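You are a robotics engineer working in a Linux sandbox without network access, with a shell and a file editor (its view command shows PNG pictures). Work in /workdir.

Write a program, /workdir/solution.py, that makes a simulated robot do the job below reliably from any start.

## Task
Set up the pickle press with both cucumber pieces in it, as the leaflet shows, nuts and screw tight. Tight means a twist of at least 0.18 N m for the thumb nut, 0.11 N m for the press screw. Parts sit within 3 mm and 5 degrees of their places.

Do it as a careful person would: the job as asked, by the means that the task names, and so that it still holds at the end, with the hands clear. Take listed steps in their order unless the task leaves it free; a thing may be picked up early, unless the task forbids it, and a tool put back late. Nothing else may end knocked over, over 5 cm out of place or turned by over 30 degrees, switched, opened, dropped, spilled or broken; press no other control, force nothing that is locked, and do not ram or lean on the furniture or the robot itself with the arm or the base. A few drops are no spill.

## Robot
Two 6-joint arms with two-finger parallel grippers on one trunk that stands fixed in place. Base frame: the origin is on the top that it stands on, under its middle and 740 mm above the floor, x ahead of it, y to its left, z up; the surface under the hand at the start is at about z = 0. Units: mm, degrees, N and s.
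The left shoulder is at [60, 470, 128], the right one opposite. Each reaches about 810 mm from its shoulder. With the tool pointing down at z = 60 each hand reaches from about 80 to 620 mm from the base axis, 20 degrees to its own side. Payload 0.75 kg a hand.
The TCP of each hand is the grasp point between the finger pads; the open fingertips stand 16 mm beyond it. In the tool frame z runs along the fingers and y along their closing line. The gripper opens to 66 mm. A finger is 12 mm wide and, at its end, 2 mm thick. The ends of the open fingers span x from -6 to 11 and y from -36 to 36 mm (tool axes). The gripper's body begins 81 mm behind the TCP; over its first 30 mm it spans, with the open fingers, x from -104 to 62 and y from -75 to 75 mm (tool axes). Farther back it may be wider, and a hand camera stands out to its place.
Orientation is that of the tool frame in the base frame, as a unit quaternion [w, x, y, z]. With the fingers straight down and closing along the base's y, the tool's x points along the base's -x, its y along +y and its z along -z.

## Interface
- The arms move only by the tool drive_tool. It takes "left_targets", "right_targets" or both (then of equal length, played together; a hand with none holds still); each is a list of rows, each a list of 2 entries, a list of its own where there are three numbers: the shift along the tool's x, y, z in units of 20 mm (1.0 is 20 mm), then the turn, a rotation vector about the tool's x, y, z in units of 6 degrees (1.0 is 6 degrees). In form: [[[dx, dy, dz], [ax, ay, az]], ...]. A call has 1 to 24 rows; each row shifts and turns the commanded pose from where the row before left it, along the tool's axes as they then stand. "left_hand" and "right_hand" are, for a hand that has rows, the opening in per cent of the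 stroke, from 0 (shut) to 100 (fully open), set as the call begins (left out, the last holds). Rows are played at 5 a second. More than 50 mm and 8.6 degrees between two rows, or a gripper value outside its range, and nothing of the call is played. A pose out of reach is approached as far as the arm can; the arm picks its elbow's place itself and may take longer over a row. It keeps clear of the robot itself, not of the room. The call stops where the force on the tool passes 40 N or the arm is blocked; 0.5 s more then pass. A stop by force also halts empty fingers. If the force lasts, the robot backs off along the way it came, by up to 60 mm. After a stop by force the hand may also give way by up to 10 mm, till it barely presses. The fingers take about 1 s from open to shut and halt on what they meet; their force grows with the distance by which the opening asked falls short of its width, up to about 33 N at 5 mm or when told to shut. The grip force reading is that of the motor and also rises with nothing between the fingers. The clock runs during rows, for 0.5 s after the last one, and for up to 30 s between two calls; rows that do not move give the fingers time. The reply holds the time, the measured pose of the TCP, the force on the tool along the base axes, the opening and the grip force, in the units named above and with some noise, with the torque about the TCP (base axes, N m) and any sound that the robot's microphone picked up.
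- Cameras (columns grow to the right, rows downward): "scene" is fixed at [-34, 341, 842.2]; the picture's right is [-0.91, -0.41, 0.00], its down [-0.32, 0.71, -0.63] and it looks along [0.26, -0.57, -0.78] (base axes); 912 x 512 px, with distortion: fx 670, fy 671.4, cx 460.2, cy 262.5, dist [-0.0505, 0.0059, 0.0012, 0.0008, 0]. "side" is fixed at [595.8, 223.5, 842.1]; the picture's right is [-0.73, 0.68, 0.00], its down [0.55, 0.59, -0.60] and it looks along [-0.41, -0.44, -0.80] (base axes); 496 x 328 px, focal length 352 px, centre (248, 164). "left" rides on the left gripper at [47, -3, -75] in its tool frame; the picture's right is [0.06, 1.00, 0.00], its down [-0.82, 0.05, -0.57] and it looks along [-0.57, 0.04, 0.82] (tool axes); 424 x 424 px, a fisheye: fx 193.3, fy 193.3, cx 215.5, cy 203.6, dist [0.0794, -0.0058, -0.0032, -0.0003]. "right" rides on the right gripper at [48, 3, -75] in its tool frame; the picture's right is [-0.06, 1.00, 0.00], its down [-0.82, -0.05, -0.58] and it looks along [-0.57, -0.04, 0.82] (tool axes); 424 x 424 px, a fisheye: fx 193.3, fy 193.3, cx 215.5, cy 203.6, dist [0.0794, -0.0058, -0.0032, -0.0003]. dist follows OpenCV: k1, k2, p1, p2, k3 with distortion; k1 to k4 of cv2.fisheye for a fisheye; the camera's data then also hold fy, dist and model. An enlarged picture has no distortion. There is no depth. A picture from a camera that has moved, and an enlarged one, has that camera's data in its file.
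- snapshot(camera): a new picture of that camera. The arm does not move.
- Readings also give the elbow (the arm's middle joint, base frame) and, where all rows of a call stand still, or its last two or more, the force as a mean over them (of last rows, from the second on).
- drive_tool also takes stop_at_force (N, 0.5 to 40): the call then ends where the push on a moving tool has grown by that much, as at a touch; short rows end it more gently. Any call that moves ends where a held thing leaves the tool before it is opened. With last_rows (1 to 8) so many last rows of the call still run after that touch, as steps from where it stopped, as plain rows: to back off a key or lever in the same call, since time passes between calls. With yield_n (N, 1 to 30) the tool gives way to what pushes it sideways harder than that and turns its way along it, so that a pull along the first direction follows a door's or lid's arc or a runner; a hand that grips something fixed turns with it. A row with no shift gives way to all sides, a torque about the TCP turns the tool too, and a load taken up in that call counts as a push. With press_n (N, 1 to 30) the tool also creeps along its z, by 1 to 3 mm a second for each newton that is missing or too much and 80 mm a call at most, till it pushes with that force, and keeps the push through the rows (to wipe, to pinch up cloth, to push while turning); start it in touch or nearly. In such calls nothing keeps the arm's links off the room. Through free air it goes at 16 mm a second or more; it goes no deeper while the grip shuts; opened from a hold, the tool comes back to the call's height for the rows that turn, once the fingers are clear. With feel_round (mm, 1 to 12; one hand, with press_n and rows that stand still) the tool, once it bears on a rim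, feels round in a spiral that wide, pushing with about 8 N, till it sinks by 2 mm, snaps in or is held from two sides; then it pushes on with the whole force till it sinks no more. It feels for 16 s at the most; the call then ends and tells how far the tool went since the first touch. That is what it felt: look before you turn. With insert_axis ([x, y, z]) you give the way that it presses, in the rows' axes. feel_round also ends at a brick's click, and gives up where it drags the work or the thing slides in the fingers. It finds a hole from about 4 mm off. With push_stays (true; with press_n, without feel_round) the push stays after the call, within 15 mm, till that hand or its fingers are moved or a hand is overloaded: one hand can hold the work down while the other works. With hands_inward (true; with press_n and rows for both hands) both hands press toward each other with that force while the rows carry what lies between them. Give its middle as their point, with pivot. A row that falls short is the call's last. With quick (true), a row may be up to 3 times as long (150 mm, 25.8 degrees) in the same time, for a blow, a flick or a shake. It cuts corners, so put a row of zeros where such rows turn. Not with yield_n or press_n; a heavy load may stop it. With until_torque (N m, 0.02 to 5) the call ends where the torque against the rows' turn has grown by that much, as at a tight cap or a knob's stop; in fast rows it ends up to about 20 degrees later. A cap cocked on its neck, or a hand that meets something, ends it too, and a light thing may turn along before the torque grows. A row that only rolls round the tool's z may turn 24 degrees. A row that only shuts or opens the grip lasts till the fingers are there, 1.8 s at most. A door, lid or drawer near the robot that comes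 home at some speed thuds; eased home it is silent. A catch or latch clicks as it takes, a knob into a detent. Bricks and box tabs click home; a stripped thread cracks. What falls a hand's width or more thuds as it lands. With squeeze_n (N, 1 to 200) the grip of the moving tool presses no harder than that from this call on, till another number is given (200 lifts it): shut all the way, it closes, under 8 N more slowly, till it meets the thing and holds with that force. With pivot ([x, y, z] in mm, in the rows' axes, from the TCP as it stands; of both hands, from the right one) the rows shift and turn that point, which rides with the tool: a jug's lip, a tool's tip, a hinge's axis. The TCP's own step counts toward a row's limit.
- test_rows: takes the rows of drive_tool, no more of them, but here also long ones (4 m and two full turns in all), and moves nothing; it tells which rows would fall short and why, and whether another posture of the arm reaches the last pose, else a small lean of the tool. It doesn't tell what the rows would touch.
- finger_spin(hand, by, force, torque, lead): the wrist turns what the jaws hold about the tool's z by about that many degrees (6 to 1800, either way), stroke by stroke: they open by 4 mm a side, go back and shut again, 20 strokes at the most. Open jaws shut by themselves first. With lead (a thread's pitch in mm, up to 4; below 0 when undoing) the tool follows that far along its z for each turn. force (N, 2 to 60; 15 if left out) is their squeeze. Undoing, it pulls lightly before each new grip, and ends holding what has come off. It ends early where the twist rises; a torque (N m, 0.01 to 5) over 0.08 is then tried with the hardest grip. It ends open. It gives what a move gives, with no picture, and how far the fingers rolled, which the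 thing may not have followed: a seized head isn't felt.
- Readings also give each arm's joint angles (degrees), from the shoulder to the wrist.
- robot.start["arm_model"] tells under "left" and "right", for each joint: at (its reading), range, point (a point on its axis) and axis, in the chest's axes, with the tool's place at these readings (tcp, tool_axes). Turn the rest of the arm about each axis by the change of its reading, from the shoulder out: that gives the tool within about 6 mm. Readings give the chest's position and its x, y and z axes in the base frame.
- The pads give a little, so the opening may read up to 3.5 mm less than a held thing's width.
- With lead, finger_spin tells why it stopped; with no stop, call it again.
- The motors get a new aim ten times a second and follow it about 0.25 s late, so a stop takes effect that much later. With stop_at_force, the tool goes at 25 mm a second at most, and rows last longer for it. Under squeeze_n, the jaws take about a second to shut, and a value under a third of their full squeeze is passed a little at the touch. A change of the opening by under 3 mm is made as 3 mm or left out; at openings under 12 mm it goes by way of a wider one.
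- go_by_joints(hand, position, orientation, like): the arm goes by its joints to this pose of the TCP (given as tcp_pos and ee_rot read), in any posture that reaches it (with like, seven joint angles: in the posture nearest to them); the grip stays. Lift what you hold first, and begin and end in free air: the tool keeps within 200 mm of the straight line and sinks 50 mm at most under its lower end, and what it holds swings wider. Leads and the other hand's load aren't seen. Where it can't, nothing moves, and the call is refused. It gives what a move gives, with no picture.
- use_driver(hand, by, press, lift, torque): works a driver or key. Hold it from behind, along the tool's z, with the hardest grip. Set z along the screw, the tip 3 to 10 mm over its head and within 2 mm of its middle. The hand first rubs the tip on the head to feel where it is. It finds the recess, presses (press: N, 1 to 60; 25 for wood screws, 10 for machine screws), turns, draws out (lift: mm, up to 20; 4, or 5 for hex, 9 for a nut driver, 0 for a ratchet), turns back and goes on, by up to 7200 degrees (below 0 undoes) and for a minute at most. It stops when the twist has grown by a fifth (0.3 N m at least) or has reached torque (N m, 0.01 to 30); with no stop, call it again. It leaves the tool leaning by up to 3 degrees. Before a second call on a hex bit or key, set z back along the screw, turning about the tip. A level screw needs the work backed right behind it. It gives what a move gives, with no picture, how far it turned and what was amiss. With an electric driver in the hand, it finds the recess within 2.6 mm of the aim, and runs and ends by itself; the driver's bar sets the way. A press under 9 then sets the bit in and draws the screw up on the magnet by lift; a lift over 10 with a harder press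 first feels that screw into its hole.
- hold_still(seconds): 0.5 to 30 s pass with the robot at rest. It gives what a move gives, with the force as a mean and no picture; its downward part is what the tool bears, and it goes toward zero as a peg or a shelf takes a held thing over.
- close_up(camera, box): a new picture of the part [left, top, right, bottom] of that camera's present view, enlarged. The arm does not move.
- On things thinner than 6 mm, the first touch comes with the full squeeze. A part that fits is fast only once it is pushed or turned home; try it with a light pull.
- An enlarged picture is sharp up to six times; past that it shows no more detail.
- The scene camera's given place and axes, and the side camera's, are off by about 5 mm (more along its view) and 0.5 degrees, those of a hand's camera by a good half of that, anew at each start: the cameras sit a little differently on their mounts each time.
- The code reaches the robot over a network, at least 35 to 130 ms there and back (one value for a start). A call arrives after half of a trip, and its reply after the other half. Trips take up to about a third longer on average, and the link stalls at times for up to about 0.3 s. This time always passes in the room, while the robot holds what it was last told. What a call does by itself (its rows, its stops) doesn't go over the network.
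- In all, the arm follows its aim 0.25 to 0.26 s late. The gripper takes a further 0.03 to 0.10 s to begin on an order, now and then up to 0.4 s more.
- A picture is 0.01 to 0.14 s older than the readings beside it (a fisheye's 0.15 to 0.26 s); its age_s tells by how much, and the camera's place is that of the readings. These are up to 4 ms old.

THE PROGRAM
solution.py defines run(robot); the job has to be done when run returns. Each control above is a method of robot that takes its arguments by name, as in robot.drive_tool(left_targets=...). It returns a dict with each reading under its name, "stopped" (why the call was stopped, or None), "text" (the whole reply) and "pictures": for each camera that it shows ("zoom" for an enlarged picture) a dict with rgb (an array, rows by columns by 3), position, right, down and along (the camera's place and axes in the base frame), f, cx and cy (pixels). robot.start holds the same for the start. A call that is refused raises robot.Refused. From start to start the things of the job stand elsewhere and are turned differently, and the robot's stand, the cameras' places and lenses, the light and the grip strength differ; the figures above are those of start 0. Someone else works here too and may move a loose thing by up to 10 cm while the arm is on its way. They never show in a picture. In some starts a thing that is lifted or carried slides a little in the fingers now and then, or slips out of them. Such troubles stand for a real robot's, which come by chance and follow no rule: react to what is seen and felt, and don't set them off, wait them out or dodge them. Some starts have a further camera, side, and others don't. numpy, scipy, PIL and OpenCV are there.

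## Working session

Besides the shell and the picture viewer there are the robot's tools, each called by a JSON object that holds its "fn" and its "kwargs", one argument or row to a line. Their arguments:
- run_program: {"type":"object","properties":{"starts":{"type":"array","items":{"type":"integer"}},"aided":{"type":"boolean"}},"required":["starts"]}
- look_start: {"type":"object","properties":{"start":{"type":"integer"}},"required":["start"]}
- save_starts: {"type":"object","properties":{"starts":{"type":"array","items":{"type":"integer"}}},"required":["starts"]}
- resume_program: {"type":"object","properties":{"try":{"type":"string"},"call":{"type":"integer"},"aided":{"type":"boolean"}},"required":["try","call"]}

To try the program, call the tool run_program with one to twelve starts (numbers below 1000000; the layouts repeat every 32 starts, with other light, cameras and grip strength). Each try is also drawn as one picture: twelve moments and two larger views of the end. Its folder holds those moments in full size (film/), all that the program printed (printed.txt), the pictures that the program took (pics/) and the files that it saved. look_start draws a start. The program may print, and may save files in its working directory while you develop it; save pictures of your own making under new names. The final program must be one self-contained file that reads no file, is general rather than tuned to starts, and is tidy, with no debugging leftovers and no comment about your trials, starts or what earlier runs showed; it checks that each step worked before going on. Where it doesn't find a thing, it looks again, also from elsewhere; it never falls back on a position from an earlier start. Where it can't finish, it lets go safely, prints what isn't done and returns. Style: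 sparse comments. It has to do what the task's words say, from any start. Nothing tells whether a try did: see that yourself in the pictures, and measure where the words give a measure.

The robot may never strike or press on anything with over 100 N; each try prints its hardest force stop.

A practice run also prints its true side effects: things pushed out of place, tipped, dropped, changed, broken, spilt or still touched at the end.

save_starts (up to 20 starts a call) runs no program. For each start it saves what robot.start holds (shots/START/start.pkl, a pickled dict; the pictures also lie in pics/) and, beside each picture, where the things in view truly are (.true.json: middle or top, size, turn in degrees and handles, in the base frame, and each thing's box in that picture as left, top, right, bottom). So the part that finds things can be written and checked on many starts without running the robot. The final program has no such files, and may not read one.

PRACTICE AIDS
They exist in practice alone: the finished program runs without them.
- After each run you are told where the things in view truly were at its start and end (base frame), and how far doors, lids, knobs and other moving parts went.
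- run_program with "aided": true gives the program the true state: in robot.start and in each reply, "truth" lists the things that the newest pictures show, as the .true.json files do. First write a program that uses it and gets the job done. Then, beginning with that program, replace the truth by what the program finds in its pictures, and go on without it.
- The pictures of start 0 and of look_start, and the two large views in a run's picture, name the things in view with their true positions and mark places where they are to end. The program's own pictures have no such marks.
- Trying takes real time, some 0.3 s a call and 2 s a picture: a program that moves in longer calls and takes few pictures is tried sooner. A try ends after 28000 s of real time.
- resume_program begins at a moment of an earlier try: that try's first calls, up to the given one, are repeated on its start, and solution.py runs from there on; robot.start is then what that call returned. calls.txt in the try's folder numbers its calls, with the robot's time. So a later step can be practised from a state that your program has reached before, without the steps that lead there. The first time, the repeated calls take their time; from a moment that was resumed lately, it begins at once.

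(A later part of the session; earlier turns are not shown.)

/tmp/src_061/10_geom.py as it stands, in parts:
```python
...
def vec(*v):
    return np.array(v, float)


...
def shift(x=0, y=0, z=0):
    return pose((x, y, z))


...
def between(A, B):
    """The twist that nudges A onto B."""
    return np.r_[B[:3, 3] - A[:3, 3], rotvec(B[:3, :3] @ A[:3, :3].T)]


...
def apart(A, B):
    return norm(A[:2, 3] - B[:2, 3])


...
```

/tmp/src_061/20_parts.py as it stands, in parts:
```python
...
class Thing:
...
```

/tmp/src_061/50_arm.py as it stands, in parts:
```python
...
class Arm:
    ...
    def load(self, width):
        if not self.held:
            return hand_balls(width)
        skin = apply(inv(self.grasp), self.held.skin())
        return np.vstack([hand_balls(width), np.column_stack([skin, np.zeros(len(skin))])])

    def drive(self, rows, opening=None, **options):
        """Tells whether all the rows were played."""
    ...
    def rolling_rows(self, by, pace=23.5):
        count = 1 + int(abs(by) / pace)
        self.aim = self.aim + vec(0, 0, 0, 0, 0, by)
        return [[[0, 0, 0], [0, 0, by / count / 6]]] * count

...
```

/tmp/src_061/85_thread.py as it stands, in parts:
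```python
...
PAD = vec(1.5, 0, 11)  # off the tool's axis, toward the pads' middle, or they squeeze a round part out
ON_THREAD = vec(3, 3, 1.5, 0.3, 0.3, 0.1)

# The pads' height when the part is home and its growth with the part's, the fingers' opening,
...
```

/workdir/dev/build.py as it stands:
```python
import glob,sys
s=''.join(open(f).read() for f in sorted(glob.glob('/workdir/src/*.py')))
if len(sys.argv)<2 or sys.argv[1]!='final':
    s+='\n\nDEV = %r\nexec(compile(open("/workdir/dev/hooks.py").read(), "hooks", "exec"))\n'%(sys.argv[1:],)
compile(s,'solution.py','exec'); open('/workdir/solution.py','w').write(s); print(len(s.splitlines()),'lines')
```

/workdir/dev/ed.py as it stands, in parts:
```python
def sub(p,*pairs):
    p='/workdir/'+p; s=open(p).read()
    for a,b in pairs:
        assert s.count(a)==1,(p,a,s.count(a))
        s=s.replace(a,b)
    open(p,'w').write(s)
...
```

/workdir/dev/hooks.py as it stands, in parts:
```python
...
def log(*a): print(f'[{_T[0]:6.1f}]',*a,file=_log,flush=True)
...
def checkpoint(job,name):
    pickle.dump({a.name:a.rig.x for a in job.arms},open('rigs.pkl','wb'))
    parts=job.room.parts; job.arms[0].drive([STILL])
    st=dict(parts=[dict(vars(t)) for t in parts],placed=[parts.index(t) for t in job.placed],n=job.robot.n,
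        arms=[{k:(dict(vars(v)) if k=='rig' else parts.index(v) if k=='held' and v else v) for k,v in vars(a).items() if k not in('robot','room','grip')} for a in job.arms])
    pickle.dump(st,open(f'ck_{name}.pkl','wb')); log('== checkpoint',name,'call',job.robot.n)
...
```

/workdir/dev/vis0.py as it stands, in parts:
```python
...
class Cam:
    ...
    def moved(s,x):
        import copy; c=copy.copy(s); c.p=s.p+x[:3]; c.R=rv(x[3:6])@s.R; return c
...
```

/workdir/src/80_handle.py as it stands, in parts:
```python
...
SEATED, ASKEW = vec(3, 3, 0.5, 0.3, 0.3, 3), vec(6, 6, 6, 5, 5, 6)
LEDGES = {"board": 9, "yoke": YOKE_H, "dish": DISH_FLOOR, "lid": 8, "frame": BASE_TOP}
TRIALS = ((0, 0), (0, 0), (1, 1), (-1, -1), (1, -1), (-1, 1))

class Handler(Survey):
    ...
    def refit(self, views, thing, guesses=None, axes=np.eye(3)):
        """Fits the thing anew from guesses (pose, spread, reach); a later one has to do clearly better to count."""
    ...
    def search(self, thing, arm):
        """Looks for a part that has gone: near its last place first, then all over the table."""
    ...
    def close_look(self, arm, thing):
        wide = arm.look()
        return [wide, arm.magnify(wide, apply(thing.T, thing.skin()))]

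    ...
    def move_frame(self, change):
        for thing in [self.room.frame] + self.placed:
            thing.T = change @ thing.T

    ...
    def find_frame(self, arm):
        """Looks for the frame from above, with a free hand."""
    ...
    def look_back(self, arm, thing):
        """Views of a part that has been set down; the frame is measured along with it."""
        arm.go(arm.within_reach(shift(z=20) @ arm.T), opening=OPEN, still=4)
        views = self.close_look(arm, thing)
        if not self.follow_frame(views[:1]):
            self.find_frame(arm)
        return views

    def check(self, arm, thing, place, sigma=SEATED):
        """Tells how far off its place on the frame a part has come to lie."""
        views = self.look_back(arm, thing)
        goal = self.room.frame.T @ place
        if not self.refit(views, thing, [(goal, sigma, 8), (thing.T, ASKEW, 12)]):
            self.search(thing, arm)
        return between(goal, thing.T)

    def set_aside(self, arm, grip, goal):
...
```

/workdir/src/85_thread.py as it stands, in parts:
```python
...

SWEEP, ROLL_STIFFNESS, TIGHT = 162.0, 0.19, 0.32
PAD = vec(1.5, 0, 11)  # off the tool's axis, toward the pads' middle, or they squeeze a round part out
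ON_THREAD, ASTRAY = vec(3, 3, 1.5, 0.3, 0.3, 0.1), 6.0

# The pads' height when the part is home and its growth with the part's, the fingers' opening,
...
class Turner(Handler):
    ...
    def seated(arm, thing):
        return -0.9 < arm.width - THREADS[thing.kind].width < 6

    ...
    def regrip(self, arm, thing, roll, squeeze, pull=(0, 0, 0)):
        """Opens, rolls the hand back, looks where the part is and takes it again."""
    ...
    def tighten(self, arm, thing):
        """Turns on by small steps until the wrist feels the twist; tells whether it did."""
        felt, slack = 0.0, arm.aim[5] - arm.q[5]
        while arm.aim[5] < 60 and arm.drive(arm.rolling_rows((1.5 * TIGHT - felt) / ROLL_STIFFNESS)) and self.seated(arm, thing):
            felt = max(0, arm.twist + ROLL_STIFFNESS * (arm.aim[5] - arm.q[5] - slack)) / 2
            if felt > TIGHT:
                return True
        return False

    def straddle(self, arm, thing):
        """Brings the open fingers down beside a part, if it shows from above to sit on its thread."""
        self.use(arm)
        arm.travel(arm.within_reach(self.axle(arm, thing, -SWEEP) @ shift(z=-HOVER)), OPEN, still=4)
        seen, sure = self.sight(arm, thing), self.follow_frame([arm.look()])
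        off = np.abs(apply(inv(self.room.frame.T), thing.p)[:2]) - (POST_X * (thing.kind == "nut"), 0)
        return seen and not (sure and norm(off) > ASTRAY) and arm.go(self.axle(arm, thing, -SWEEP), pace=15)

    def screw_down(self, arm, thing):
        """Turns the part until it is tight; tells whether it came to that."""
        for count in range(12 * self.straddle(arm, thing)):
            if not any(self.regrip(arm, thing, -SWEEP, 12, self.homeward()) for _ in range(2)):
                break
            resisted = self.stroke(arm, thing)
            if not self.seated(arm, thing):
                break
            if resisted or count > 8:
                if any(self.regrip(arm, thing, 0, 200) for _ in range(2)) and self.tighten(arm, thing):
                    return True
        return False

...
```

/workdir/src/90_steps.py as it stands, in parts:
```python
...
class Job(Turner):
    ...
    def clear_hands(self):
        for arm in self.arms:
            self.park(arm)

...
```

```bash
cd /workdir && cp -r src /tmp/src_066 && PYTHONPATH=dev python3 - <<'E'
from ed import *
sub('src/85_thread.py',
('SWEEP, ROLL_STIFFNESS, TIGHT = 162.0, 0.19, 0.32\n','SWEEP, ROLL_STIFFNESS = 162.0, 0.19\nTIGHT, LASTING = 0.32, 0.265  # twists as read, with the wrist\'s friction in them\n'),
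('''        """Turns on by small steps until the wrist feels the twist; tells whether it did."""
        felt, slack = 0.0, arm.aim[5] - arm.q[5]
        while arm.aim[5] < 60 and arm.drive(arm.rolling_rows((1.5 * TIGHT - felt) / ROLL_STIFFNESS)) and self.seated(arm, thing):
            felt = max(0, arm.twist + ROLL_STIFFNESS * (arm.aim[5] - arm.q[5] - slack)) / 2
            if felt > TIGHT:
                return True
        return False
''','''        """Turns on by small steps until the wrist feels the twist; where a weak grip slips round, a lasting one will do."""
        felt, slack = [0.0], arm.aim[5] - arm.q[5]
        while arm.aim[5] < 53 and arm.drive(arm.rolling_rows((1.5 * TIGHT - felt[-1]) / ROLL_STIFFNESS)):
            if not self.seated(arm, thing):
                break
            felt.append(max(0, arm.twist + ROLL_STIFFNESS * (arm.aim[5] - arm.q[5] - slack)) / 2)
            if felt[-1] > TIGHT:
                return True
        return np.convolve(felt, np.ones(5) / 5).max() > LASTING
'''),
('''        for count in range(12 * self.straddle(arm, thing)):''','''        for count in range(10 * self.straddle(arm, thing)):'''),
('''            if resisted or count > 8:
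                if any(self.regrip(arm, thing, 0, 200) for _ in range(2)) and self.tighten(arm, thing):
                    return True
''','''            if resisted or count == 9:
                return any(self.regrip(arm, thing, 0, 200) for _ in range(2)) and self.tighten(arm, thing)
'''),
('ON_THREAD, ASTRAY = vec(3, 3, 1.5, 0.3, 0.3, 0.1), 6.0\n','ON_THREAD = vec(3, 3, 1.5, 0.3, 0.3, 0.1)\n'))
sub('src/80_handle.py',
('TRIALS = ((0, 0)','ASTRAY = 6.0\nTRIALS = ((0, 0)'),
('''        """Tells how far off its place on the frame a part has come to lie."""
        views = self.look_back(arm, thing)
        goal = self.room.frame.T @ place
        if not self.refit(views, thing, [(goal, sigma, 8), (thing.T, ASKEW, 12)]):
            self.search(thing, arm)
        return between(goal, thing.T)
''','''        """Tells how far off its place on the frame a part has come to lie; if far, the frame itself may have moved."""
        frame, views = self.room.frame, self.look_back(arm, thing)
        seen = self.refit(views, thing, [(frame.T @ place, sigma, 8), (thing.T, ASKEW, 12)])
        if not seen or apart(frame.T @ place, thing.T) > ASTRAY:
            self.find_frame(arm)
            views = self.close_look(arm, Thing(thing.kind, frame.T @ place))
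            if not (self.refit(views, thing, [(frame.T @ place, sigma, 8), (thing.T, ASKEW, 12)]) or seen):
                self.search(thing, arm)
        return between(frame.T @ place, thing.T)
'''))
E
grep -n "def apart" -A4 src/10_geom.py; python3 - <<'E'
import pickle,numpy as np
out=pickle.load(open('/tmp/felt.pkl','rb'))
print(sorted(round(sum((.48-np.r_[0,f[:-1]])/.19)) for r,n,ok,w,ff,f,M,l in out if ok)[-15:])
E
cat src/60_survey.py | sed -n 1,125p
```

```text
89:def apart(A, B):
90-    return norm(A[:2, 3] - B[:2, 3])
91-
92-
93-def halves(T):
[28, 29, 29, 30, 30, 31, 31, 32, 33, 34, 35, 37, 38, 49, 52]


# ---------------------------------------------------------------- getting to know the table

WANTED = (("cucumber", 2), ("board", 1), ("screw", 1), ("yoke", 1), ("lid", 1), ("stand", 1), ("nut", 2), ("dish", 1),
          ("cartridge", 1))
BYSTANDERS = ("board", "stand", "cartridge")
# Places to look at (x, y toward the arm's own side, the hand's turn) so that the whole table is seen.
LOOKOUTS = ((370, 430, 50), (310, 300, -30), (180, 290, 0), (150, 140, -30), (330, 130, 20))
MORE_LOOKOUTS = ((260, 420, -40), (470, 330, 0), (480, 170, -40), (430, 40, 30), (270, 30, -40), (260, 190, 60), (90, 220, 40))


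class Survey:
    """Finds the parts, and with them how each arm and camera truly lies."""

    def __init__(self, robot):
        self.robot, self.room = robot, Room()
        self.arms = [Arm(robot, name, self.room) for name in ("right", "left")]
        self.views = []

    @staticmethod
    def look_round(arm, lookouts):
        views = []
        for x, y, yaw in lookouts:
            T = arm.vantage(vec(x, y * arm.side, 0), 270, -yaw * arm.side)
            if T is not None:
                arm.travel(T, OPEN, still=4)
                views.append(arm.look())
        return views

    @staticmethod
    def park(arm):
        T = shift(300, 390 * arm.side, 290) @ DOWN
        if norm(between(arm.T, T)[:3]) > 40:
            arm.travel(arm.rolled(T) if arm.held else T, None if arm.held else OPEN)

    @staticmethod
    def locate_camera(arm, views):
        """Takes the camera's place on the hand from where the open fingers show."""
        rig, shifts = arm.rig, []
        for view in views:
            fingers = Fingers(view)
            fit([view], [fingers], (10, 6, 3, 1.5, 1))
            shifts += [(inv(view.tool) @ fingers.T)[:3, 3]] * (fingers.support > 0.75)
        if not shifts:
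            raise Failed(f"the {arm.name} hand's camera does not show the fingers")
        rig.x[8:11] -= np.median(shifts, 0)
        rig.mean[8:11], rig.sigma[8:11] = rig.x[8:11], 0.2
        for view in views:
            view.place()
            view.mask = view.hand_mask(view.tool, view.width)

    def sight_frame(self, view):
        area = around(self.room.frame.p, 220) if self.room.frame else TABLE
        for score, x, y, yaw in candidates("frame", [view], (), area, 0, 2):
            frame = Thing("frame", flat(x, y, 0, yaw), vec(30, 30, 20, 5, 5, 20))
            fit([view], [frame], (20, 12, 6, 3, 2))
            if score > 0.5 and frame.support > 0.8 and frame.seen > 110:
                return frame
        return None

    def add_frame_view(self, view):
        """Lays the view onto the frame, then lets the arm's figures take up the difference."""
        seen, room = self.sight_frame(view), self.room
        if seen is None:
            return False
        if room.frame is None:
            room.frame = Thing("frame", flat(*seen.p[:2], 0, heading(seen.T[:3, 0])))
            room.parts.append(room.frame)
        view.lay_onto(room.frame, nearest(halves(seen.T), room.frame.T))
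        self.views.append(view)
        fit(self.views, [room.frame], (3, 2), calibrate=True)
        return True

    def calibrate(self, arm):
        spare = self.look_round(arm, LOOKOUTS)
        self.locate_camera(arm, spare)
        if not (self.room.frame or any(map(self.add_frame_view, spare))):
            raise Failed("the press frame was not found")
        good = 0
        for yaw, sway, distance in ((0, 0, 250), (65, 16, 230), (-65, -16, 230), (-20, 20, 210), (20, -20, 270),
                                    (90, 0, 260), (-90, 0, 260), (0, 0, 300)):
            T = arm.vantage(self.room.frame.p, distance, yaw, sway)
            if T is not None and good < 5 and T[2, 3] > 170:
                arm.travel(T, still=4)
                good += self.add_frame_view(arm.look())
        if good < 3:
            raise Failed(f"the {arm.name} hand's camera did not get a clear view of the frame")
        self.park(arm)
        return [v for v in spare if v not in self.views]

    def identify(self):
        """Adds the things that the views show; returns the kinds that the job needs and still lacks."""
        room = self.room
        for kind, count in WANTED:
            for _ in range(count - len(room.all(kind))):
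                room.parts += find(kind, self.views, room.parts, count=3)[:1]
        return [kind for kind, count in WANTED if len(room.all(kind)) < count and kind not in BYSTANDERS]

    def survey(self):
        for arm in self.arms:
            self.park(arm)
        spare = [view for arm in self.arms for view in self.calibrate(arm)]
        for view in spare:
            view.place()
        self.views += spare
        room, lacking = self.room, self.identify()
        for arm in self.arms:
            if lacking:
                self.views += self.look_round(arm, MORE_LOOKOUTS)
                self.park(arm)
                lacking = self.identify()
        if lacking:
            raise Failed(f"the {lacking[0]} was not found")
        marks = [t for t in room.parts if t.kind in ("frame", "dish", "lid", "yoke", "stand", "cucumber") and t.support > 0.5]
        fit(self.views, marks, (6, 3, 2, 1.5), room.parts, calibrate=True)
        for thing in room.without(*marks):
            fit(best_views(self.views, thing, 4), [thing], (6, 3, 2), room.parts)
        self.views, room.home = [], room.frame.p.copy()
```

```bash
cd /workdir && cat > dev/x.py <<'E'
# after the first tightening of each part, pretends it failed and spoils the model of where the press is
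_t = type(job).tighten; done = []
def tighten(s, arm, thing):
    r = _t(s, arm, thing)
    if thing in done: return r
    done.append(thing); a = np.radians(robot.n * 47.0); way = shift(*(18 + robot.n % 4 * 7) * vec(np.cos(a), np.sin(a), 0))
    s.move_frame(way); thing.T = way @ thing.T; log('== SPOILT', r, way[:3, 3])
    return False
type(job).tighten = tighten
for name in STEPS:
    getattr(job, name)(); checkpoint(job, name)
job.clear_hands()
E
python3 dev/build.py x
```

```text
2071 lines
```

{"fn": "run_program", "kwargs": {
  "starts": [168,148,212,700026,170,152,164,146,150,214,196,180]
}}

```text
start 168: the program ran to its end; ended at 366 s after 201 calls; force stops 0; side effects: none; picture: runs/067_start168/film.png
truly, at the start (base frame, mm): enamel dish middle [368.0, 158.0, 25.0], turned -91.0 degrees; cucumber piece middle [146.0, -24.0, 15.0], turned -86.0 degrees; cucumber piece middle [120.0, 158.0, 21.0], turned 94.0 degrees; drop lid middle [428.0, -347.0, 15.0], turned -34.0 degrees; yoke bar middle [97.0, -253.0, 8.0], turned 75.0 degrees; thumb nut middle [329.0, -390.0, 8.0], turned -5.0 degrees; thumb nut middle [204.0, -138.0, 8.0], turned 122.0 degrees; press screw middle [228.0, -25.0, 21.0], turned -110.0 degrees; screw stand middle [250.0, -248.0, 11.0], turned -90.0 degrees; press frame middle [345.0, -70.0, 62.0], turned -90.0 degrees; new cartridge middle [285.0, 350.0, 38.0], turned 90.0 degrees; bamboo board middle [124.0, 114.0, 5.0], turned -82.0 degrees; leaflet middle [555.0, -53.0, 133.0], turned -90.0 degrees; lock knob middle [305.0, 520.0, 159.0], turned -90.0 degrees; filter housing middle [305.0, 520.0, 87.0], turned 90.0 degrees; stained cartridge middle [305.0, 520.0, 70.0], turned 90.0 degrees
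truly, at the end (base frame, mm): enamel dish middle [376.0, -64.0, 47.0], turned -165.0 degrees; cucumber piece middle [384.0, -68.0, 41.0], turned -165.0 degrees; cucumber piece middle [365.0, -42.0, 41.0], turned 15.0 degrees; drop lid middle [377.0, -61.0, 71.0], turned 15.0 degrees; yoke bar middle [212.0, -40.0, 89.0], turned 149.0 degrees; thumb nut middle [329.0, -390.0, 8.0], turned -5.0 degrees; thumb nut middle [204.0, -138.0, 8.0], turned 122.0 degrees; press screw middle [228.0, -25.0, 21.0], turned -110.0 degrees; press frame middle [375.0, -63.0, 62.0], turned -165.0 degrees; leaflet middle [604.0, -53.0, 133.0], turned -90.0 degrees; screw stand middle [250.0, -248.0, 11.0], turned -90.0 degrees; bamboo board middle [124.0, 114.0, 5.0], turned -82.0 degrees; new cartridge middle [285.0, 350.0, 38.0], turned 90.0 degrees

start 148: the program ran to its end; ended at 422 s after 233 calls; force stops 0; side effects: none; picture: runs/067_start148/film.png
truly, at the start (base frame, mm): enamel dish middle [437.0, 248.0, 25.0], turned -13.0 degrees; cucumber piece middle [187.0, 299.0, 15.0], turned 11.0 degrees; cucumber piece middle [119.0, 61.0, 15.0], turned -92.0 degrees; drop lid middle [422.0, -343.0, 15.0], turned -3.0 degrees; yoke bar middle [277.0, -32.0, 8.0], turned -82.0 degrees; thumb nut middle [198.0, -341.0, 8.0], turned -155.0 degrees; thumb nut middle [151.0, -251.0, 8.0], turned 76.0 degrees; press screw middle [148.0, -46.0, 21.0], turned 166.0 degrees; press frame middle [395.0, -70.0, 62.0], turned -90.0 degrees; screw stand middle [300.0, -248.0, 11.0], turned -90.0 degrees; bamboo board middle [252.0, 168.0, 5.0], turned -52.0 degrees; leaflet middle [602.0, -59.0, 133.0], turned -89.0 degrees; new cartridge middle [335.0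, 350.0, 38.0], turned 90.0 degrees
truly, at the end (base frame, mm): enamel dish middle [395.0, -70.0, 47.0], turned -90.0 degrees; cucumber piece middle [417.0, -68.0, 41.0], turned -90.0 degrees; cucumber piece middle [373.0, -67.0, 41.0], turned -90.0 degrees; drop lid middle [396.0, -70.0, 71.0], turned 91.0 degrees; yoke bar middle [238.0, -15.0, 17.0], turned -84.0 degrees; thumb nut middle [198.0, -341.0, 8.0], turned -155.0 degrees; thumb nut middle [151.0, -251.0, 8.0], turned 76.0 degrees; press screw middle [148.0, -46.0, 21.0], turned 166.0 degrees; screw stand middle [300.0, -248.0, 11.0], turned -90.0 degrees; bamboo board middle [252.0, 170.0, 5.0], turned -52.0 degrees; new cartridge middle [335.0, 350.0, 38.0], turned 90.0 degrees; press frame middle [395.0, -70.0, 62.0], turned -90.0 degrees; lock knob middle [355.0, 520.0, 159.0], turned -90.0 degrees

start 212: the program ran to its end; ended at 1012 s after 675 calls; force stops 0; side effects: none; picture: runs/067_start212/film.png
truly, at the start (base frame, mm): enamel dish middle [437.0, 248.0, 25.0], turned -13.0 degrees; cucumber piece middle [187.0, 299.0, 15.0], turned 11.0 degrees; cucumber piece middle [119.0, 61.0, 15.0], turned -92.0 degrees; drop lid middle [422.0, -342.0, 15.0], turned -3.0 degrees; yoke bar middle [277.0, -32.0, 8.0], turned -82.0 degrees; thumb nut middle [198.0, -341.0, 8.0], turned -154.0 degrees; thumb nut middle [151.0, -250.0, 8.0], turned 76.0 degrees; press screw middle [148.0, -46.0, 21.0], turned 166.0 degrees; bamboo board middle [252.0, 169.0, 5.0], turned -52.0 degrees; screw stand middle [300.0, -248.0, 11.0], turned -90.0 degrees; press frame middle [395.0, -70.0, 62.0], turned -90.0 degrees; new cartridge middle [335.0, 350.0, 38.0], turned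 90.0 degrees; leaflet middle [602.0, -59.0, 133.0], turned -89.0 degrees; lock knob middle [355.0, 520.0, 159.0], turned -90.0 degrees; sealing collar middle [355.0, 520.0, 116.0], turned -90.0 degrees; filter housing middle [355.0, 520.0, 87.0], turned 90.0 degrees
truly, at the end (base frame, mm): enamel dish middle [389.0, -73.0, 47.0], turned -90.0 degrees; cucumber piece middle [412.0, -71.0, 41.0], turned -90.0 degrees; cucumber piece middle [364.0, -71.0, 41.0], turned -90.0 degrees; drop lid middle [389.0, -72.0, 71.0], turned 90.0 degrees; yoke bar middle [390.0, -72.0, 100.0], turned -90.0 degrees; thumb nut middle [389.0, -162.0, 116.0], turned 168.0 degrees; thumb nut middle [390.0, 18.0, 116.0], turned 63.0 degrees; press screw middle [390.0, -72.0, 117.0], turned -180.0 degrees; lock knob middle [355.0, 520.0, 159.0], turned -90.0 degrees; filter housing middle [355.0, 520.0, 87.0], turned 90.0 degrees; new cartridge middle [335.0, 350.0, 38.0], turned 90.0 degrees; screw stand middle [300.0, -248.0, 11.0], turned -90.0 degrees; bamboo board middle [252.0, 169.0, 5.0], turned -52.0 degrees; leaflet middle [613.0, 550.0, 133.0], turned -90.0 degrees; steel tray middle [335.0, 710.0, 14.0], turned -90.0 degrees; press frame middle [389.0, -72.0, 62.0], turned -90.0 degrees

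start 700026: the program ran to its end; ended at 1078 s after 686 calls; force stops 0; side effects: none; picture: runs/067_start700026/film.png
truly, at the start (base frame, mm): enamel dish middle [425.0, 135.0, 25.0], turned -141.0 degrees; cucumber piece middle [195.0, 208.0, 15.0], turned 148.0 degrees; cucumber piece middle [171.0, -54.0, 21.0], turned -114.0 degrees; drop lid middle [178.0, -330.0, 15.0], turned 5.0 degrees; yoke bar middle [283.0, -125.0, 8.0], turned 94.0 degrees; thumb nut middle [171.0, -187.0, 8.0], turned 167.0 degrees; thumb nut middle [371.0, -364.0, 8.0], turned 142.0 degrees; press screw middle [389.0, -481.0, 21.0], turned 105.0 degrees; screw stand middle [300.0, -298.0, 11.0], turned -90.0 degrees; bamboo board middle [156.0, -14.0, 5.0], turned -114.0 degrees; press frame middle [395.0, -120.0, 62.0], turned -90.0 degrees; new cartridge middle [335.0, 300.0, 38.0], turned 90.0 degrees; leaflet middle [614.0, -120.0, 133.0], turned -90.0 degrees
truly, at the end (base frame, mm): enamel dish middle [385.0, -119.0, 47.0], turned 88.0 degrees; cucumber piece middle [363.0, -117.0, 41.0], turned -92.0 degrees; cucumber piece middle [407.0, -116.0, 41.0], turned -92.0 degrees; drop lid middle [385.0, -119.0, 71.0], turned -92.0 degrees; yoke bar middle [387.0, -119.0, 100.0], turned 88.0 degrees; thumb nut middle [388.0, -29.0, 116.0], turned -73.0 degrees; thumb nut middle [383.0, -209.0, 116.0], turned 160.0 degrees; press screw middle [387.0, -119.0, 117.0], turned -152.0 degrees; lock knob middle [355.0, 470.0, 159.0], turned -90.0 degrees; filter housing middle [355.0, 470.0, 87.0], turned 90.0 degrees; stained cartridge middle [355.0, 470.0, 70.0], turned 90.0 degrees; new cartridge middle [335.0, 300.0, 38.0], turned 90.0 degrees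; screw stand middle [300.0, -298.0, 11.0], turned -90.0 degrees; leaflet middle [614.0, 500.0, 133.0], turned -90.0 degrees; press frame middle [386.0, -119.0, 62.0], turned -92.0 degrees

start 170: the program ran to its end; ended at 916 s after 584 calls; force stops 0; side effects: none; picture: runs/067_start170/film.png
truly, at the start (base frame, mm): enamel dish middle [415.0, 208.0, 25.0], turned -62.0 degrees; cucumber piece middle [19.0, 128.0, 15.0], turned -78.0 degrees; cucumber piece middle [269.0, 143.0, 21.0], turned -80.0 degrees; drop lid middle [369.0, -283.0, 15.0], turned 102.0 degrees; yoke bar middle [134.0, -39.0, 8.0], turned 98.0 degrees; thumb nut middle [223.0, -184.0, 8.0], turned -98.0 degrees; thumb nut middle [277.0, -338.0, 8.0], turned 71.0 degrees; press screw middle [128.0, -345.0, 21.0], turned -29.0 degrees; leaflet middle [546.0, -127.0, 133.0], turned -88.0 degrees; bamboo board middle [264.0, 197.0, 5.0], turned -87.0 degrees; press frame middle [345.0, -70.0, 62.0], turned -90.0 degrees; screw stand middle [250.0, -248.0, 11.0], turned -90.0 degrees; new cartridge middle [285.0, 350.0, 38.0], turned 90.0 degrees; lock knob middle [305.0, 520.0, 159.0], turned -90.0 degrees; filter housing middle [305.0, 520.0, 87.0], turned 90.0 degrees; stained cartridge middle [305.0, 520.0, 70.0], turned 90.0 degrees
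truly, at the end (base frame, mm): enamel dish middle [339.0, -77.0, 47.0], turned -91.0 degrees; cucumber piece middle [315.0, -75.0, 41.0], turned -91.0 degrees; cucumber piece middle [362.0, -75.0, 41.0], turned 89.0 degrees; drop lid middle [339.0, -77.0, 71.0], turned 90.0 degrees; yoke bar middle [338.0, -78.0, 100.0], turned 89.0 degrees; thumb nut middle [341.0, 13.0, 116.0], turned -105.0 degrees; thumb nut middle [337.0, -167.0, 116.0], turned 31.0 degrees; press screw middle [338.0, -78.0, 117.0], turned -78.0 degrees; lock knob middle [305.0, 520.0, 159.0], turned -90.0 degrees; filter housing middle [305.0, 520.0, 87.0], turned 90.0 degrees; stained cartridge middle [305.0, 520.0, 70.0], turned 90.0 degrees; new cartridge middle [285.0, 350.0, 38.0], turned 90.0 degrees; screw stand middle [250.0, -248.0, 11.0], turned -90.0 degrees; bamboo board middle [264.0, 197.0, 5.0], turned -87.0 degrees; leaflet middle [564.0, 550.0, 133.0], turned -90.0 degrees; leaflet middle [546.0, -127.0, 133.0], turned -88.0 degrees

start 152: the program ran to its end; ended at 1050 s after 703 calls; force stops 0; side effects: none; picture: runs/067_start152/film.png
truly, at the start (base frame, mm): enamel dish middle [470.0, 185.0, 25.0], turned 2.0 degrees; cucumber piece middle [154.0, 39.0, 15.0], turned 114.0 degrees; cucumber piece middle [443.0, 50.0, 15.0], turned -28.0 degrees; drop lid middle [433.0, -372.0, 15.0], turned 123.0 degrees; yoke bar middle [272.0, -104.0, 8.0], turned -91.0 degrees; thumb nut middle [143.0, -237.0, 8.0], turned -111.0 degrees; thumb nut middle [218.0, -379.0, 8.0], turned -35.0 degrees; press screw middle [146.0, -113.0, 21.0], turned -1.0 degrees; press frame middle [395.0, -120.0, 62.0], turned -90.0 degrees; bamboo board middle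 [275.0, 95.0, 5.0], turned -90.0 degrees; screw stand middle [300.0, -298.0, 11.0], turned -90.0 degrees; leaflet middle [614.0, -120.0, 133.0], turned -90.0 degrees; new cartridge middle [335.0, 300.0, 38.0], turned 90.0 degrees; lock knob middle [355.0, 470.0, 159.0], turned -90.0 degrees; sealing collar middle [355.0, 470.0, 116.0], turned -90.0 degrees; filter housing middle [355.0, 470.0, 87.0], turned 90.0 degrees
truly, at the end (base frame, mm): enamel dish middle [387.0, -120.0, 47.0], turned -88.0 degrees; cucumber piece middle [362.0, -120.0, 41.0], turned 92.0 degrees; cucumber piece middle [410.0, -120.0, 41.0], turned -88.0 degrees; drop lid middle [386.0, -119.0, 71.0], turned 92.0 degrees; yoke bar middle [386.0, -121.0, 100.0], turned -88.0 degrees; thumb nut middle [390.0, -210.0, 116.0], turned -161.0 degrees; thumb nut middle [383.0, -30.0, 116.0], turned -44.0 degrees; press screw middle [386.0, -121.0, 117.0], turned -58.0 degrees; lock knob middle [355.0, 470.0, 159.0], turned -90.0 degrees; filter housing middle [355.0, 470.0, 87.0], turned 90.0 degrees; stained cartridge middle [355.0, 470.0, 70.0], turned 90.0 degrees; new cartridge middle [335.0, 300.0, 38.0], turned 90.0 degrees; screw stand middle [300.0, -298.0, 11.0], turned -90.0 degrees; press frame middle [386.0, -120.0, 62.0], turned -88.0 degrees; leaflet middle [614.0, 500.0, 133.0], turned -90.0 degrees; steel tray middle [335.0, 660.0, 14.0], turned -90.0 degrees

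start 164: the program ran to its end; ended at 994 s after 628 calls; force stops 0; side effects: none; picture: runs/067_start164/film.png
truly, at the start (base frame, mm): enamel dish middle [419.0, 180.0, 25.0], turned -105.0 degrees; cucumber piece middle [124.0, 195.0, 15.0], turned -19.0 degrees; cucumber piece middle [140.0, 22.0, 15.0], turned 1.0 degrees; drop lid middle [406.0, -305.0, 15.0], turned 77.0 degrees; yoke bar middle [169.0, -270.0, 8.0], turned -91.0 degrees; thumb nut middle [288.0, -329.0, 8.0], turned 16.0 degrees; thumb nut middle [226.0, -117.0, 8.0], turned -148.0 degrees; press screw middle [129.0, -75.0, 21.0], turned 155.0 degrees; screw stand middle [300.0, -248.0, 11.0], turned -90.0 degrees; bamboo board middle [275.0, 145.0, 5.0], turned -90.0 degrees; press frame middle [395.0, -70.0, 62.0], turned -90.0 degrees; leaflet middle [614.0, -70.0, 133.0], turned -90.0 degrees; new cartridge middle [335.0, 350.0, 38.0], turned 90.0 degrees
truly, at the end (base frame, mm): enamel dish middle [400.0, -63.0, 47.0], turned -92.0 degrees; cucumber piece middle [380.0, -61.0, 41.0], turned -91.0 degrees; cucumber piece middle [424.0, -60.0, 41.0], turned 88.0 degrees; drop lid middle [401.0, -63.0, 71.0], turned 89.0 degrees; yoke bar middle [400.0, -62.0, 100.0], turned -92.0 degrees; thumb nut middle [399.0, -153.0, 116.0], turned -38.0 degrees; thumb nut middle [403.0, 27.0, 116.0], turned -178.0 degrees; press screw middle [400.0, -62.0, 117.0], turned -60.0 degrees; lock knob middle [355.0, 520.0, 159.0], turned -90.0 degrees; filter housing middle [355.0, 520.0, 87.0], turned 90.0 degrees; new cartridge middle [335.0, 350.0, 38.0], turned 90.0 degrees; stained cartridge middle [355.0, 520.0, 70.0], turned 90.0 degrees; screw stand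 middle [300.0, -248.0, 11.0], turned -90.0 degrees; bamboo board middle [275.0, 145.0, 5.0], turned -90.0 degrees; leaflet middle [613.0, 550.0, 133.0], turned -90.0 degrees; steel tray middle [335.0, 710.0, 14.0], turned -90.0 degrees

start 146: the program ran to its end; ended at 1121 s after 723 calls; force stops 0; side effects: none; picture: runs/067_start146/film.png
truly, at the start (base frame, mm): enamel dish middle [418.0, 191.0, 25.0], turned -99.0 degrees; cucumber piece middle [105.0, -57.0, 15.0], turned -82.0 degrees; cucumber piece middle [281.0, 178.0, 21.0], turned -104.0 degrees; drop lid middle [411.0, -386.0, 15.0], turned -121.0 degrees; yoke bar middle [282.0, -23.0, 8.0], turned -94.0 degrees; thumb nut middle [242.0, -184.0, 8.0], turned 24.0 degrees; thumb nut middle [274.0, -354.0, 8.0], turned -163.0 degrees; press screw middle [177.0, -244.0, 21.0], turned -92.0 degrees; bamboo board middle [251.0, 185.0, 5.0], turned -104.0 degrees; press frame middle [395.0, -70.0, 62.0], turned -90.0 degrees; screw stand middle [300.0, -248.0, 11.0], turned -90.0 degrees; new cartridge middle [335.0, 350.0, 38.0], turned 90.0 degrees; leaflet middle [589.0, -37.0, 133.0], turned -89.0 degrees; lock knob middle [355.0, 520.0, 159.0], turned -90.0 degrees; sealing collar middle [355.0, 520.0, 116.0], turned -90.0 degrees; filter housing middle [355.0, 520.0, 87.0], turned 90.0 degrees
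truly, at the end (base frame, mm): enamel dish middle [409.0, -54.0, 47.0], turned -95.0 degrees; cucumber piece middle [385.0, -53.0, 41.0], turned -95.0 degrees; cucumber piece middle [433.0, -50.0, 41.0], turned -95.0 degrees; drop lid middle [409.0, -54.0, 71.0], turned -95.0 degrees; yoke bar middle [410.0, -53.0, 100.0], turned -95.0 degrees; thumb nut middle [417.0, 36.0, 116.0], turned 0.0 degrees; thumb nut middle [402.0, -144.0, 116.0], turned -163.0 degrees; press screw middle [410.0, -53.0, 117.0], turned -66.0 degrees; lock knob middle [355.0, 520.0, 159.0], turned -90.0 degrees; sealing collar middle [355.0, 520.0, 116.0], turned -90.0 degrees; filter housing middle [355.0, 520.0, 87.0], turned 90.0 degrees; new cartridge middle [335.0, 350.0, 38.0], turned 90.0 degrees; stained cartridge middle [355.0, 520.0, 70.0], turned 90.0 degrees; screw stand middle [300.0, -248.0, 11.0], turned -90.0 degrees; bamboo board middle [251.0, 185.0, 5.0], turned -104.0 degrees; leaflet middle [613.0, 550.0, 133.0], turned -90.0 degrees

start 150: the program ran to its end; ended at 1153 s after 723 calls; force stops 0; side effects: none; picture: runs/067_start150/film.png
truly, at the start (base frame, mm): enamel dish middle [416.0, 164.0, 25.0], turned 85.0 degrees; cucumber piece middle [144.0, 121.0, 15.0], turned -66.0 degrees; cucumber piece middle [243.0, -49.0, 15.0], turned -50.0 degrees; drop lid middle [282.0, -460.0, 15.0], turned 91.0 degrees; yoke bar middle [246.0, -317.0, 8.0], turned 180.0 degrees; thumb nut middle [447.0, -326.0, 8.0], turned -62.0 degrees; thumb nut middle [190.0, -244.0, 8.0], turned -156.0 degrees; press screw middle [403.0, -243.0, 21.0], turned 73.0 degrees; lock knob middle [355.0, 520.0, 159.0], turned -90.0 degrees; filter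 housing middle [355.0, 520.0, 87.0], turned 90.0 degrees; stained cartridge middle [355.0, 520.0, 70.0], turned 90.0 degrees; new cartridge middle [335.0, 350.0, 38.0], turned 90.0 degrees; screw stand middle [300.0, -248.0, 11.0], turned -90.0 degrees; leaflet middle [614.0, 550.0, 133.0], turned -90.0 degrees; leaflet middle [592.0, -160.0, 133.0], turned -91.0 degrees; press frame middle [395.0, -70.0, 62.0], turned -90.0 degrees
truly, at the end (base frame, mm): enamel dish middle [395.0, -69.0, 47.0], turned 89.0 degrees; cucumber piece middle [372.0, -72.0, 41.0], turned -92.0 degrees; cucumber piece middle [419.0, -67.0, 41.0], turned -91.0 degrees; drop lid middle [395.0, -69.0, 71.0], turned 89.0 degrees; yoke bar middle [396.0, -69.0, 100.0], turned -91.0 degrees; thumb nut middle [398.0, 21.0, 116.0], turned 136.0 degrees; thumb nut middle [394.0, -159.0, 116.0], turned 151.0 degrees; press screw middle [396.0, -69.0, 117.0], turned 131.0 degrees; lock knob middle [355.0, 520.0, 159.0], turned -90.0 degrees; filter housing middle [355.0, 520.0, 87.0], turned 90.0 degrees; new cartridge middle [335.0, 350.0, 38.0], turned 90.0 degrees; stained cartridge middle [355.0, 520.0, 70.0], turned 90.0 degrees; screw stand middle [300.0, -248.0, 11.0], turned -90.0 degrees; bamboo board middle [275.0, 145.0, 5.0], turned -90.0 degrees; leaflet middle [614.0, 550.0, 133.0], turned -90.0 degrees; leaflet middle [592.0, -160.0, 133.0], turned -91.0 degrees

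start 214: the program ran to its end; ended at 1309 s after 809 calls; force stops 0; side effects: none; picture: runs/067_start214/film.png
truly, at the start (base frame, mm): enamel dish middle [416.0, 164.0, 25.0], turned 85.0 degrees; cucumber piece middle [144.0, 121.0, 15.0], turned -66.0 degrees; cucumber piece middle [243.0, -49.0, 15.0], turned -49.0 degrees; drop lid middle [283.0, -460.0, 15.0], turned 92.0 degrees; yoke bar middle [246.0, -317.0, 8.0], turned 180.0 degrees; thumb nut middle [447.0, -326.0, 8.0], turned -62.0 degrees; thumb nut middle [190.0, -244.0, 8.0], turned -156.0 degrees; press screw middle [403.0, -243.0, 21.0], turned 73.0 degrees; press frame middle [395.0, -70.0, 62.0], turned -90.0 degrees; bamboo board middle [275.0, 145.0, 5.0], turned -90.0 degrees; screw stand middle [300.0, -248.0, 11.0], turned -90.0 degrees; leaflet middle [592.0, -160.0, 133.0], turned -91.0 degrees; new cartridge middle [335.0, 350.0, 38.0], turned 90.0 degrees
truly, at the end (base frame, mm): enamel dish middle [398.0, -55.0, 47.0], turned 87.0 degrees; cucumber piece middle [376.0, -51.0, 41.0], turned -94.0 degrees; cucumber piece middle [420.0, -57.0, 41.0], turned -94.0 degrees; drop lid middle [396.0, -55.0, 71.0], turned 86.0 degrees; yoke bar middle [397.0, -56.0, 100.0], turned -93.0 degrees; thumb nut middle [401.0, 35.0, 116.0], turned -71.0 degrees; thumb nut middle [393.0, -145.0, 116.0], turned 146.0 degrees; press screw middle [397.0, -56.0, 117.0], turned -168.0 degrees; lock knob middle [355.0, 520.0, 159.0], turned -90.0 degrees; filter housing middle [355.0, 520.0, 87.0], turned 90.0 degrees; new cartridge middle [335.0, 350.0, 38.0], turned 90.0 degrees; stained cartridge middle [355.0, 520.0, 70.0], turned 90.0 degrees; screw stand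 middle [300.0, -248.0, 11.0], turned -90.0 degrees; bamboo board middle [275.0, 145.0, 5.0], turned -90.0 degrees; leaflet middle [613.0, 550.0, 133.0], turned -90.0 degrees; leaflet middle [592.0, -160.0, 133.0], turned -91.0 degrees

start 196: the program ran to its end; ended at 968 s after 591 calls; force stops 0; side effects: none; picture: runs/067_start196/film.png
truly, at the start (base frame, mm): enamel dish middle [419.0, 180.0, 25.0], turned -105.0 degrees; cucumber piece middle [124.0, 195.0, 15.0], turned -19.0 degrees; cucumber piece middle [140.0, 22.0, 15.0], turned 1.0 degrees; drop lid middle [406.0, -305.0, 15.0], turned 77.0 degrees; yoke bar middle [169.0, -270.0, 8.0], turned -91.0 degrees; thumb nut middle [288.0, -329.0, 8.0], turned 16.0 degrees; thumb nut middle [226.0, -117.0, 8.0], turned -148.0 degrees; press screw middle [129.0, -75.0, 21.0], turned 155.0 degrees; bamboo board middle [275.0, 145.0, 5.0], turned -90.0 degrees; press frame middle [395.0, -70.0, 62.0], turned -90.0 degrees; screw stand middle [300.0, -248.0, 11.0], turned -90.0 degrees; new cartridge middle [335.0, 350.0, 38.0], turned 90.0 degrees; leaflet middle [614.0, -70.0, 133.0], turned -90.0 degrees; lock knob middle [355.0, 520.0, 159.0], turned -90.0 degrees; sealing collar middle [355.0, 520.0, 116.0], turned -90.0 degrees
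truly, at the end (base frame, mm): enamel dish middle [397.0, -53.0, 47.0], turned -87.0 degrees; cucumber piece middle [418.0, -47.0, 41.0], turned -87.0 degrees; cucumber piece middle [376.0, -55.0, 41.0], turned 94.0 degrees; drop lid middle [397.0, -54.0, 71.0], turned 94.0 degrees; yoke bar middle [395.0, -52.0, 100.0], turned -87.0 degrees; thumb nut middle [401.0, -143.0, 116.0], turned 11.0 degrees; thumb nut middle [390.0, 37.0, 116.0], turned 176.0 degrees; press screw middle [395.0, -52.0, 117.0], turned -69.0 degrees; lock knob middle [355.0, 520.0, 159.0], turned -90.0 degrees; filter housing middle [355.0, 520.0, 87.0], turned 90.0 degrees; new cartridge middle [335.0, 350.0, 38.0], turned 90.0 degrees; stained cartridge middle [355.0, 520.0, 70.0], turned 90.0 degrees; screw stand middle [300.0, -248.0, 11.0], turned -90.0 degrees; bamboo board middle [275.0, 145.0, 5.0], turned -90.0 degrees; leaflet middle [613.0, 550.0, 133.0], turned -90.0 degrees; steel tray middle [335.0, 710.0, 14.0], turned -90.0 degrees

start 180: the program ran to its end; ended at 943 s after 604 calls; force stops 0; side effects: none; picture: runs/067_start180/film.png
truly, at the start (base frame, mm): enamel dish middle [437.0, 248.0, 25.0], turned -13.0 degrees; cucumber piece middle [187.0, 299.0, 15.0], turned 11.0 degrees; cucumber piece middle [119.0, 61.0, 15.0], turned -92.0 degrees; drop lid middle [422.0, -342.0, 15.0], turned -3.0 degrees; yoke bar middle [277.0, -32.0, 8.0], turned -82.0 degrees; thumb nut middle [198.0, -341.0, 8.0], turned -154.0 degrees; thumb nut middle [151.0, -250.0, 8.0], turned 76.0 degrees; press screw middle [148.0, -46.0, 21.0], turned 166.0 degrees; bamboo board middle [252.0, 169.0, 5.0], turned -52.0 degrees; screw stand middle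 [300.0, -248.0, 11.0], turned -90.0 degrees; press frame middle [395.0, -70.0, 62.0], turned -90.0 degrees; new cartridge middle [335.0, 350.0, 38.0], turned 90.0 degrees; leaflet middle [602.0, -59.0, 133.0], turned -89.0 degrees; lock knob middle [355.0, 520.0, 159.0], turned -90.0 degrees; sealing collar middle [355.0, 520.0, 116.0], turned -90.0 degrees; filter housing middle [355.0, 520.0, 87.0], turned 90.0 degrees
truly, at the end (base frame, mm): enamel dish middle [392.0, -65.0, 47.0], turned -89.0 degrees; cucumber piece middle [416.0, -60.0, 41.0], turned -89.0 degrees; cucumber piece middle [367.0, -62.0, 41.0], turned -89.0 degrees; drop lid middle [393.0, -64.0, 71.0], turned 91.0 degrees; yoke bar middle [392.0, -65.0, 100.0], turned -89.0 degrees; thumb nut middle [394.0, -154.0, 116.0], turned -174.0 degrees; thumb nut middle [392.0, 26.0, 116.0], turned 5.0 degrees; press screw middle [392.0, -65.0, 117.0], turned 60.0 degrees; lock knob middle [355.0, 520.0, 159.0], turned -90.0 degrees; filter housing middle [355.0, 520.0, 87.0], turned 90.0 degrees; new cartridge middle [335.0, 350.0, 38.0], turned 90.0 degrees; stained cartridge middle [355.0, 520.0, 70.0], turned 90.0 degrees; screw stand middle [300.0, -248.0, 11.0], turned -90.0 degrees; bamboo board middle [252.0, 169.0, 5.0], turned -52.0 degrees; leaflet middle [613.0, 550.0, 133.0], turned -90.0 degrees; steel tray middle [335.0, 710.0, 14.0], turned -90.0 degrees
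```

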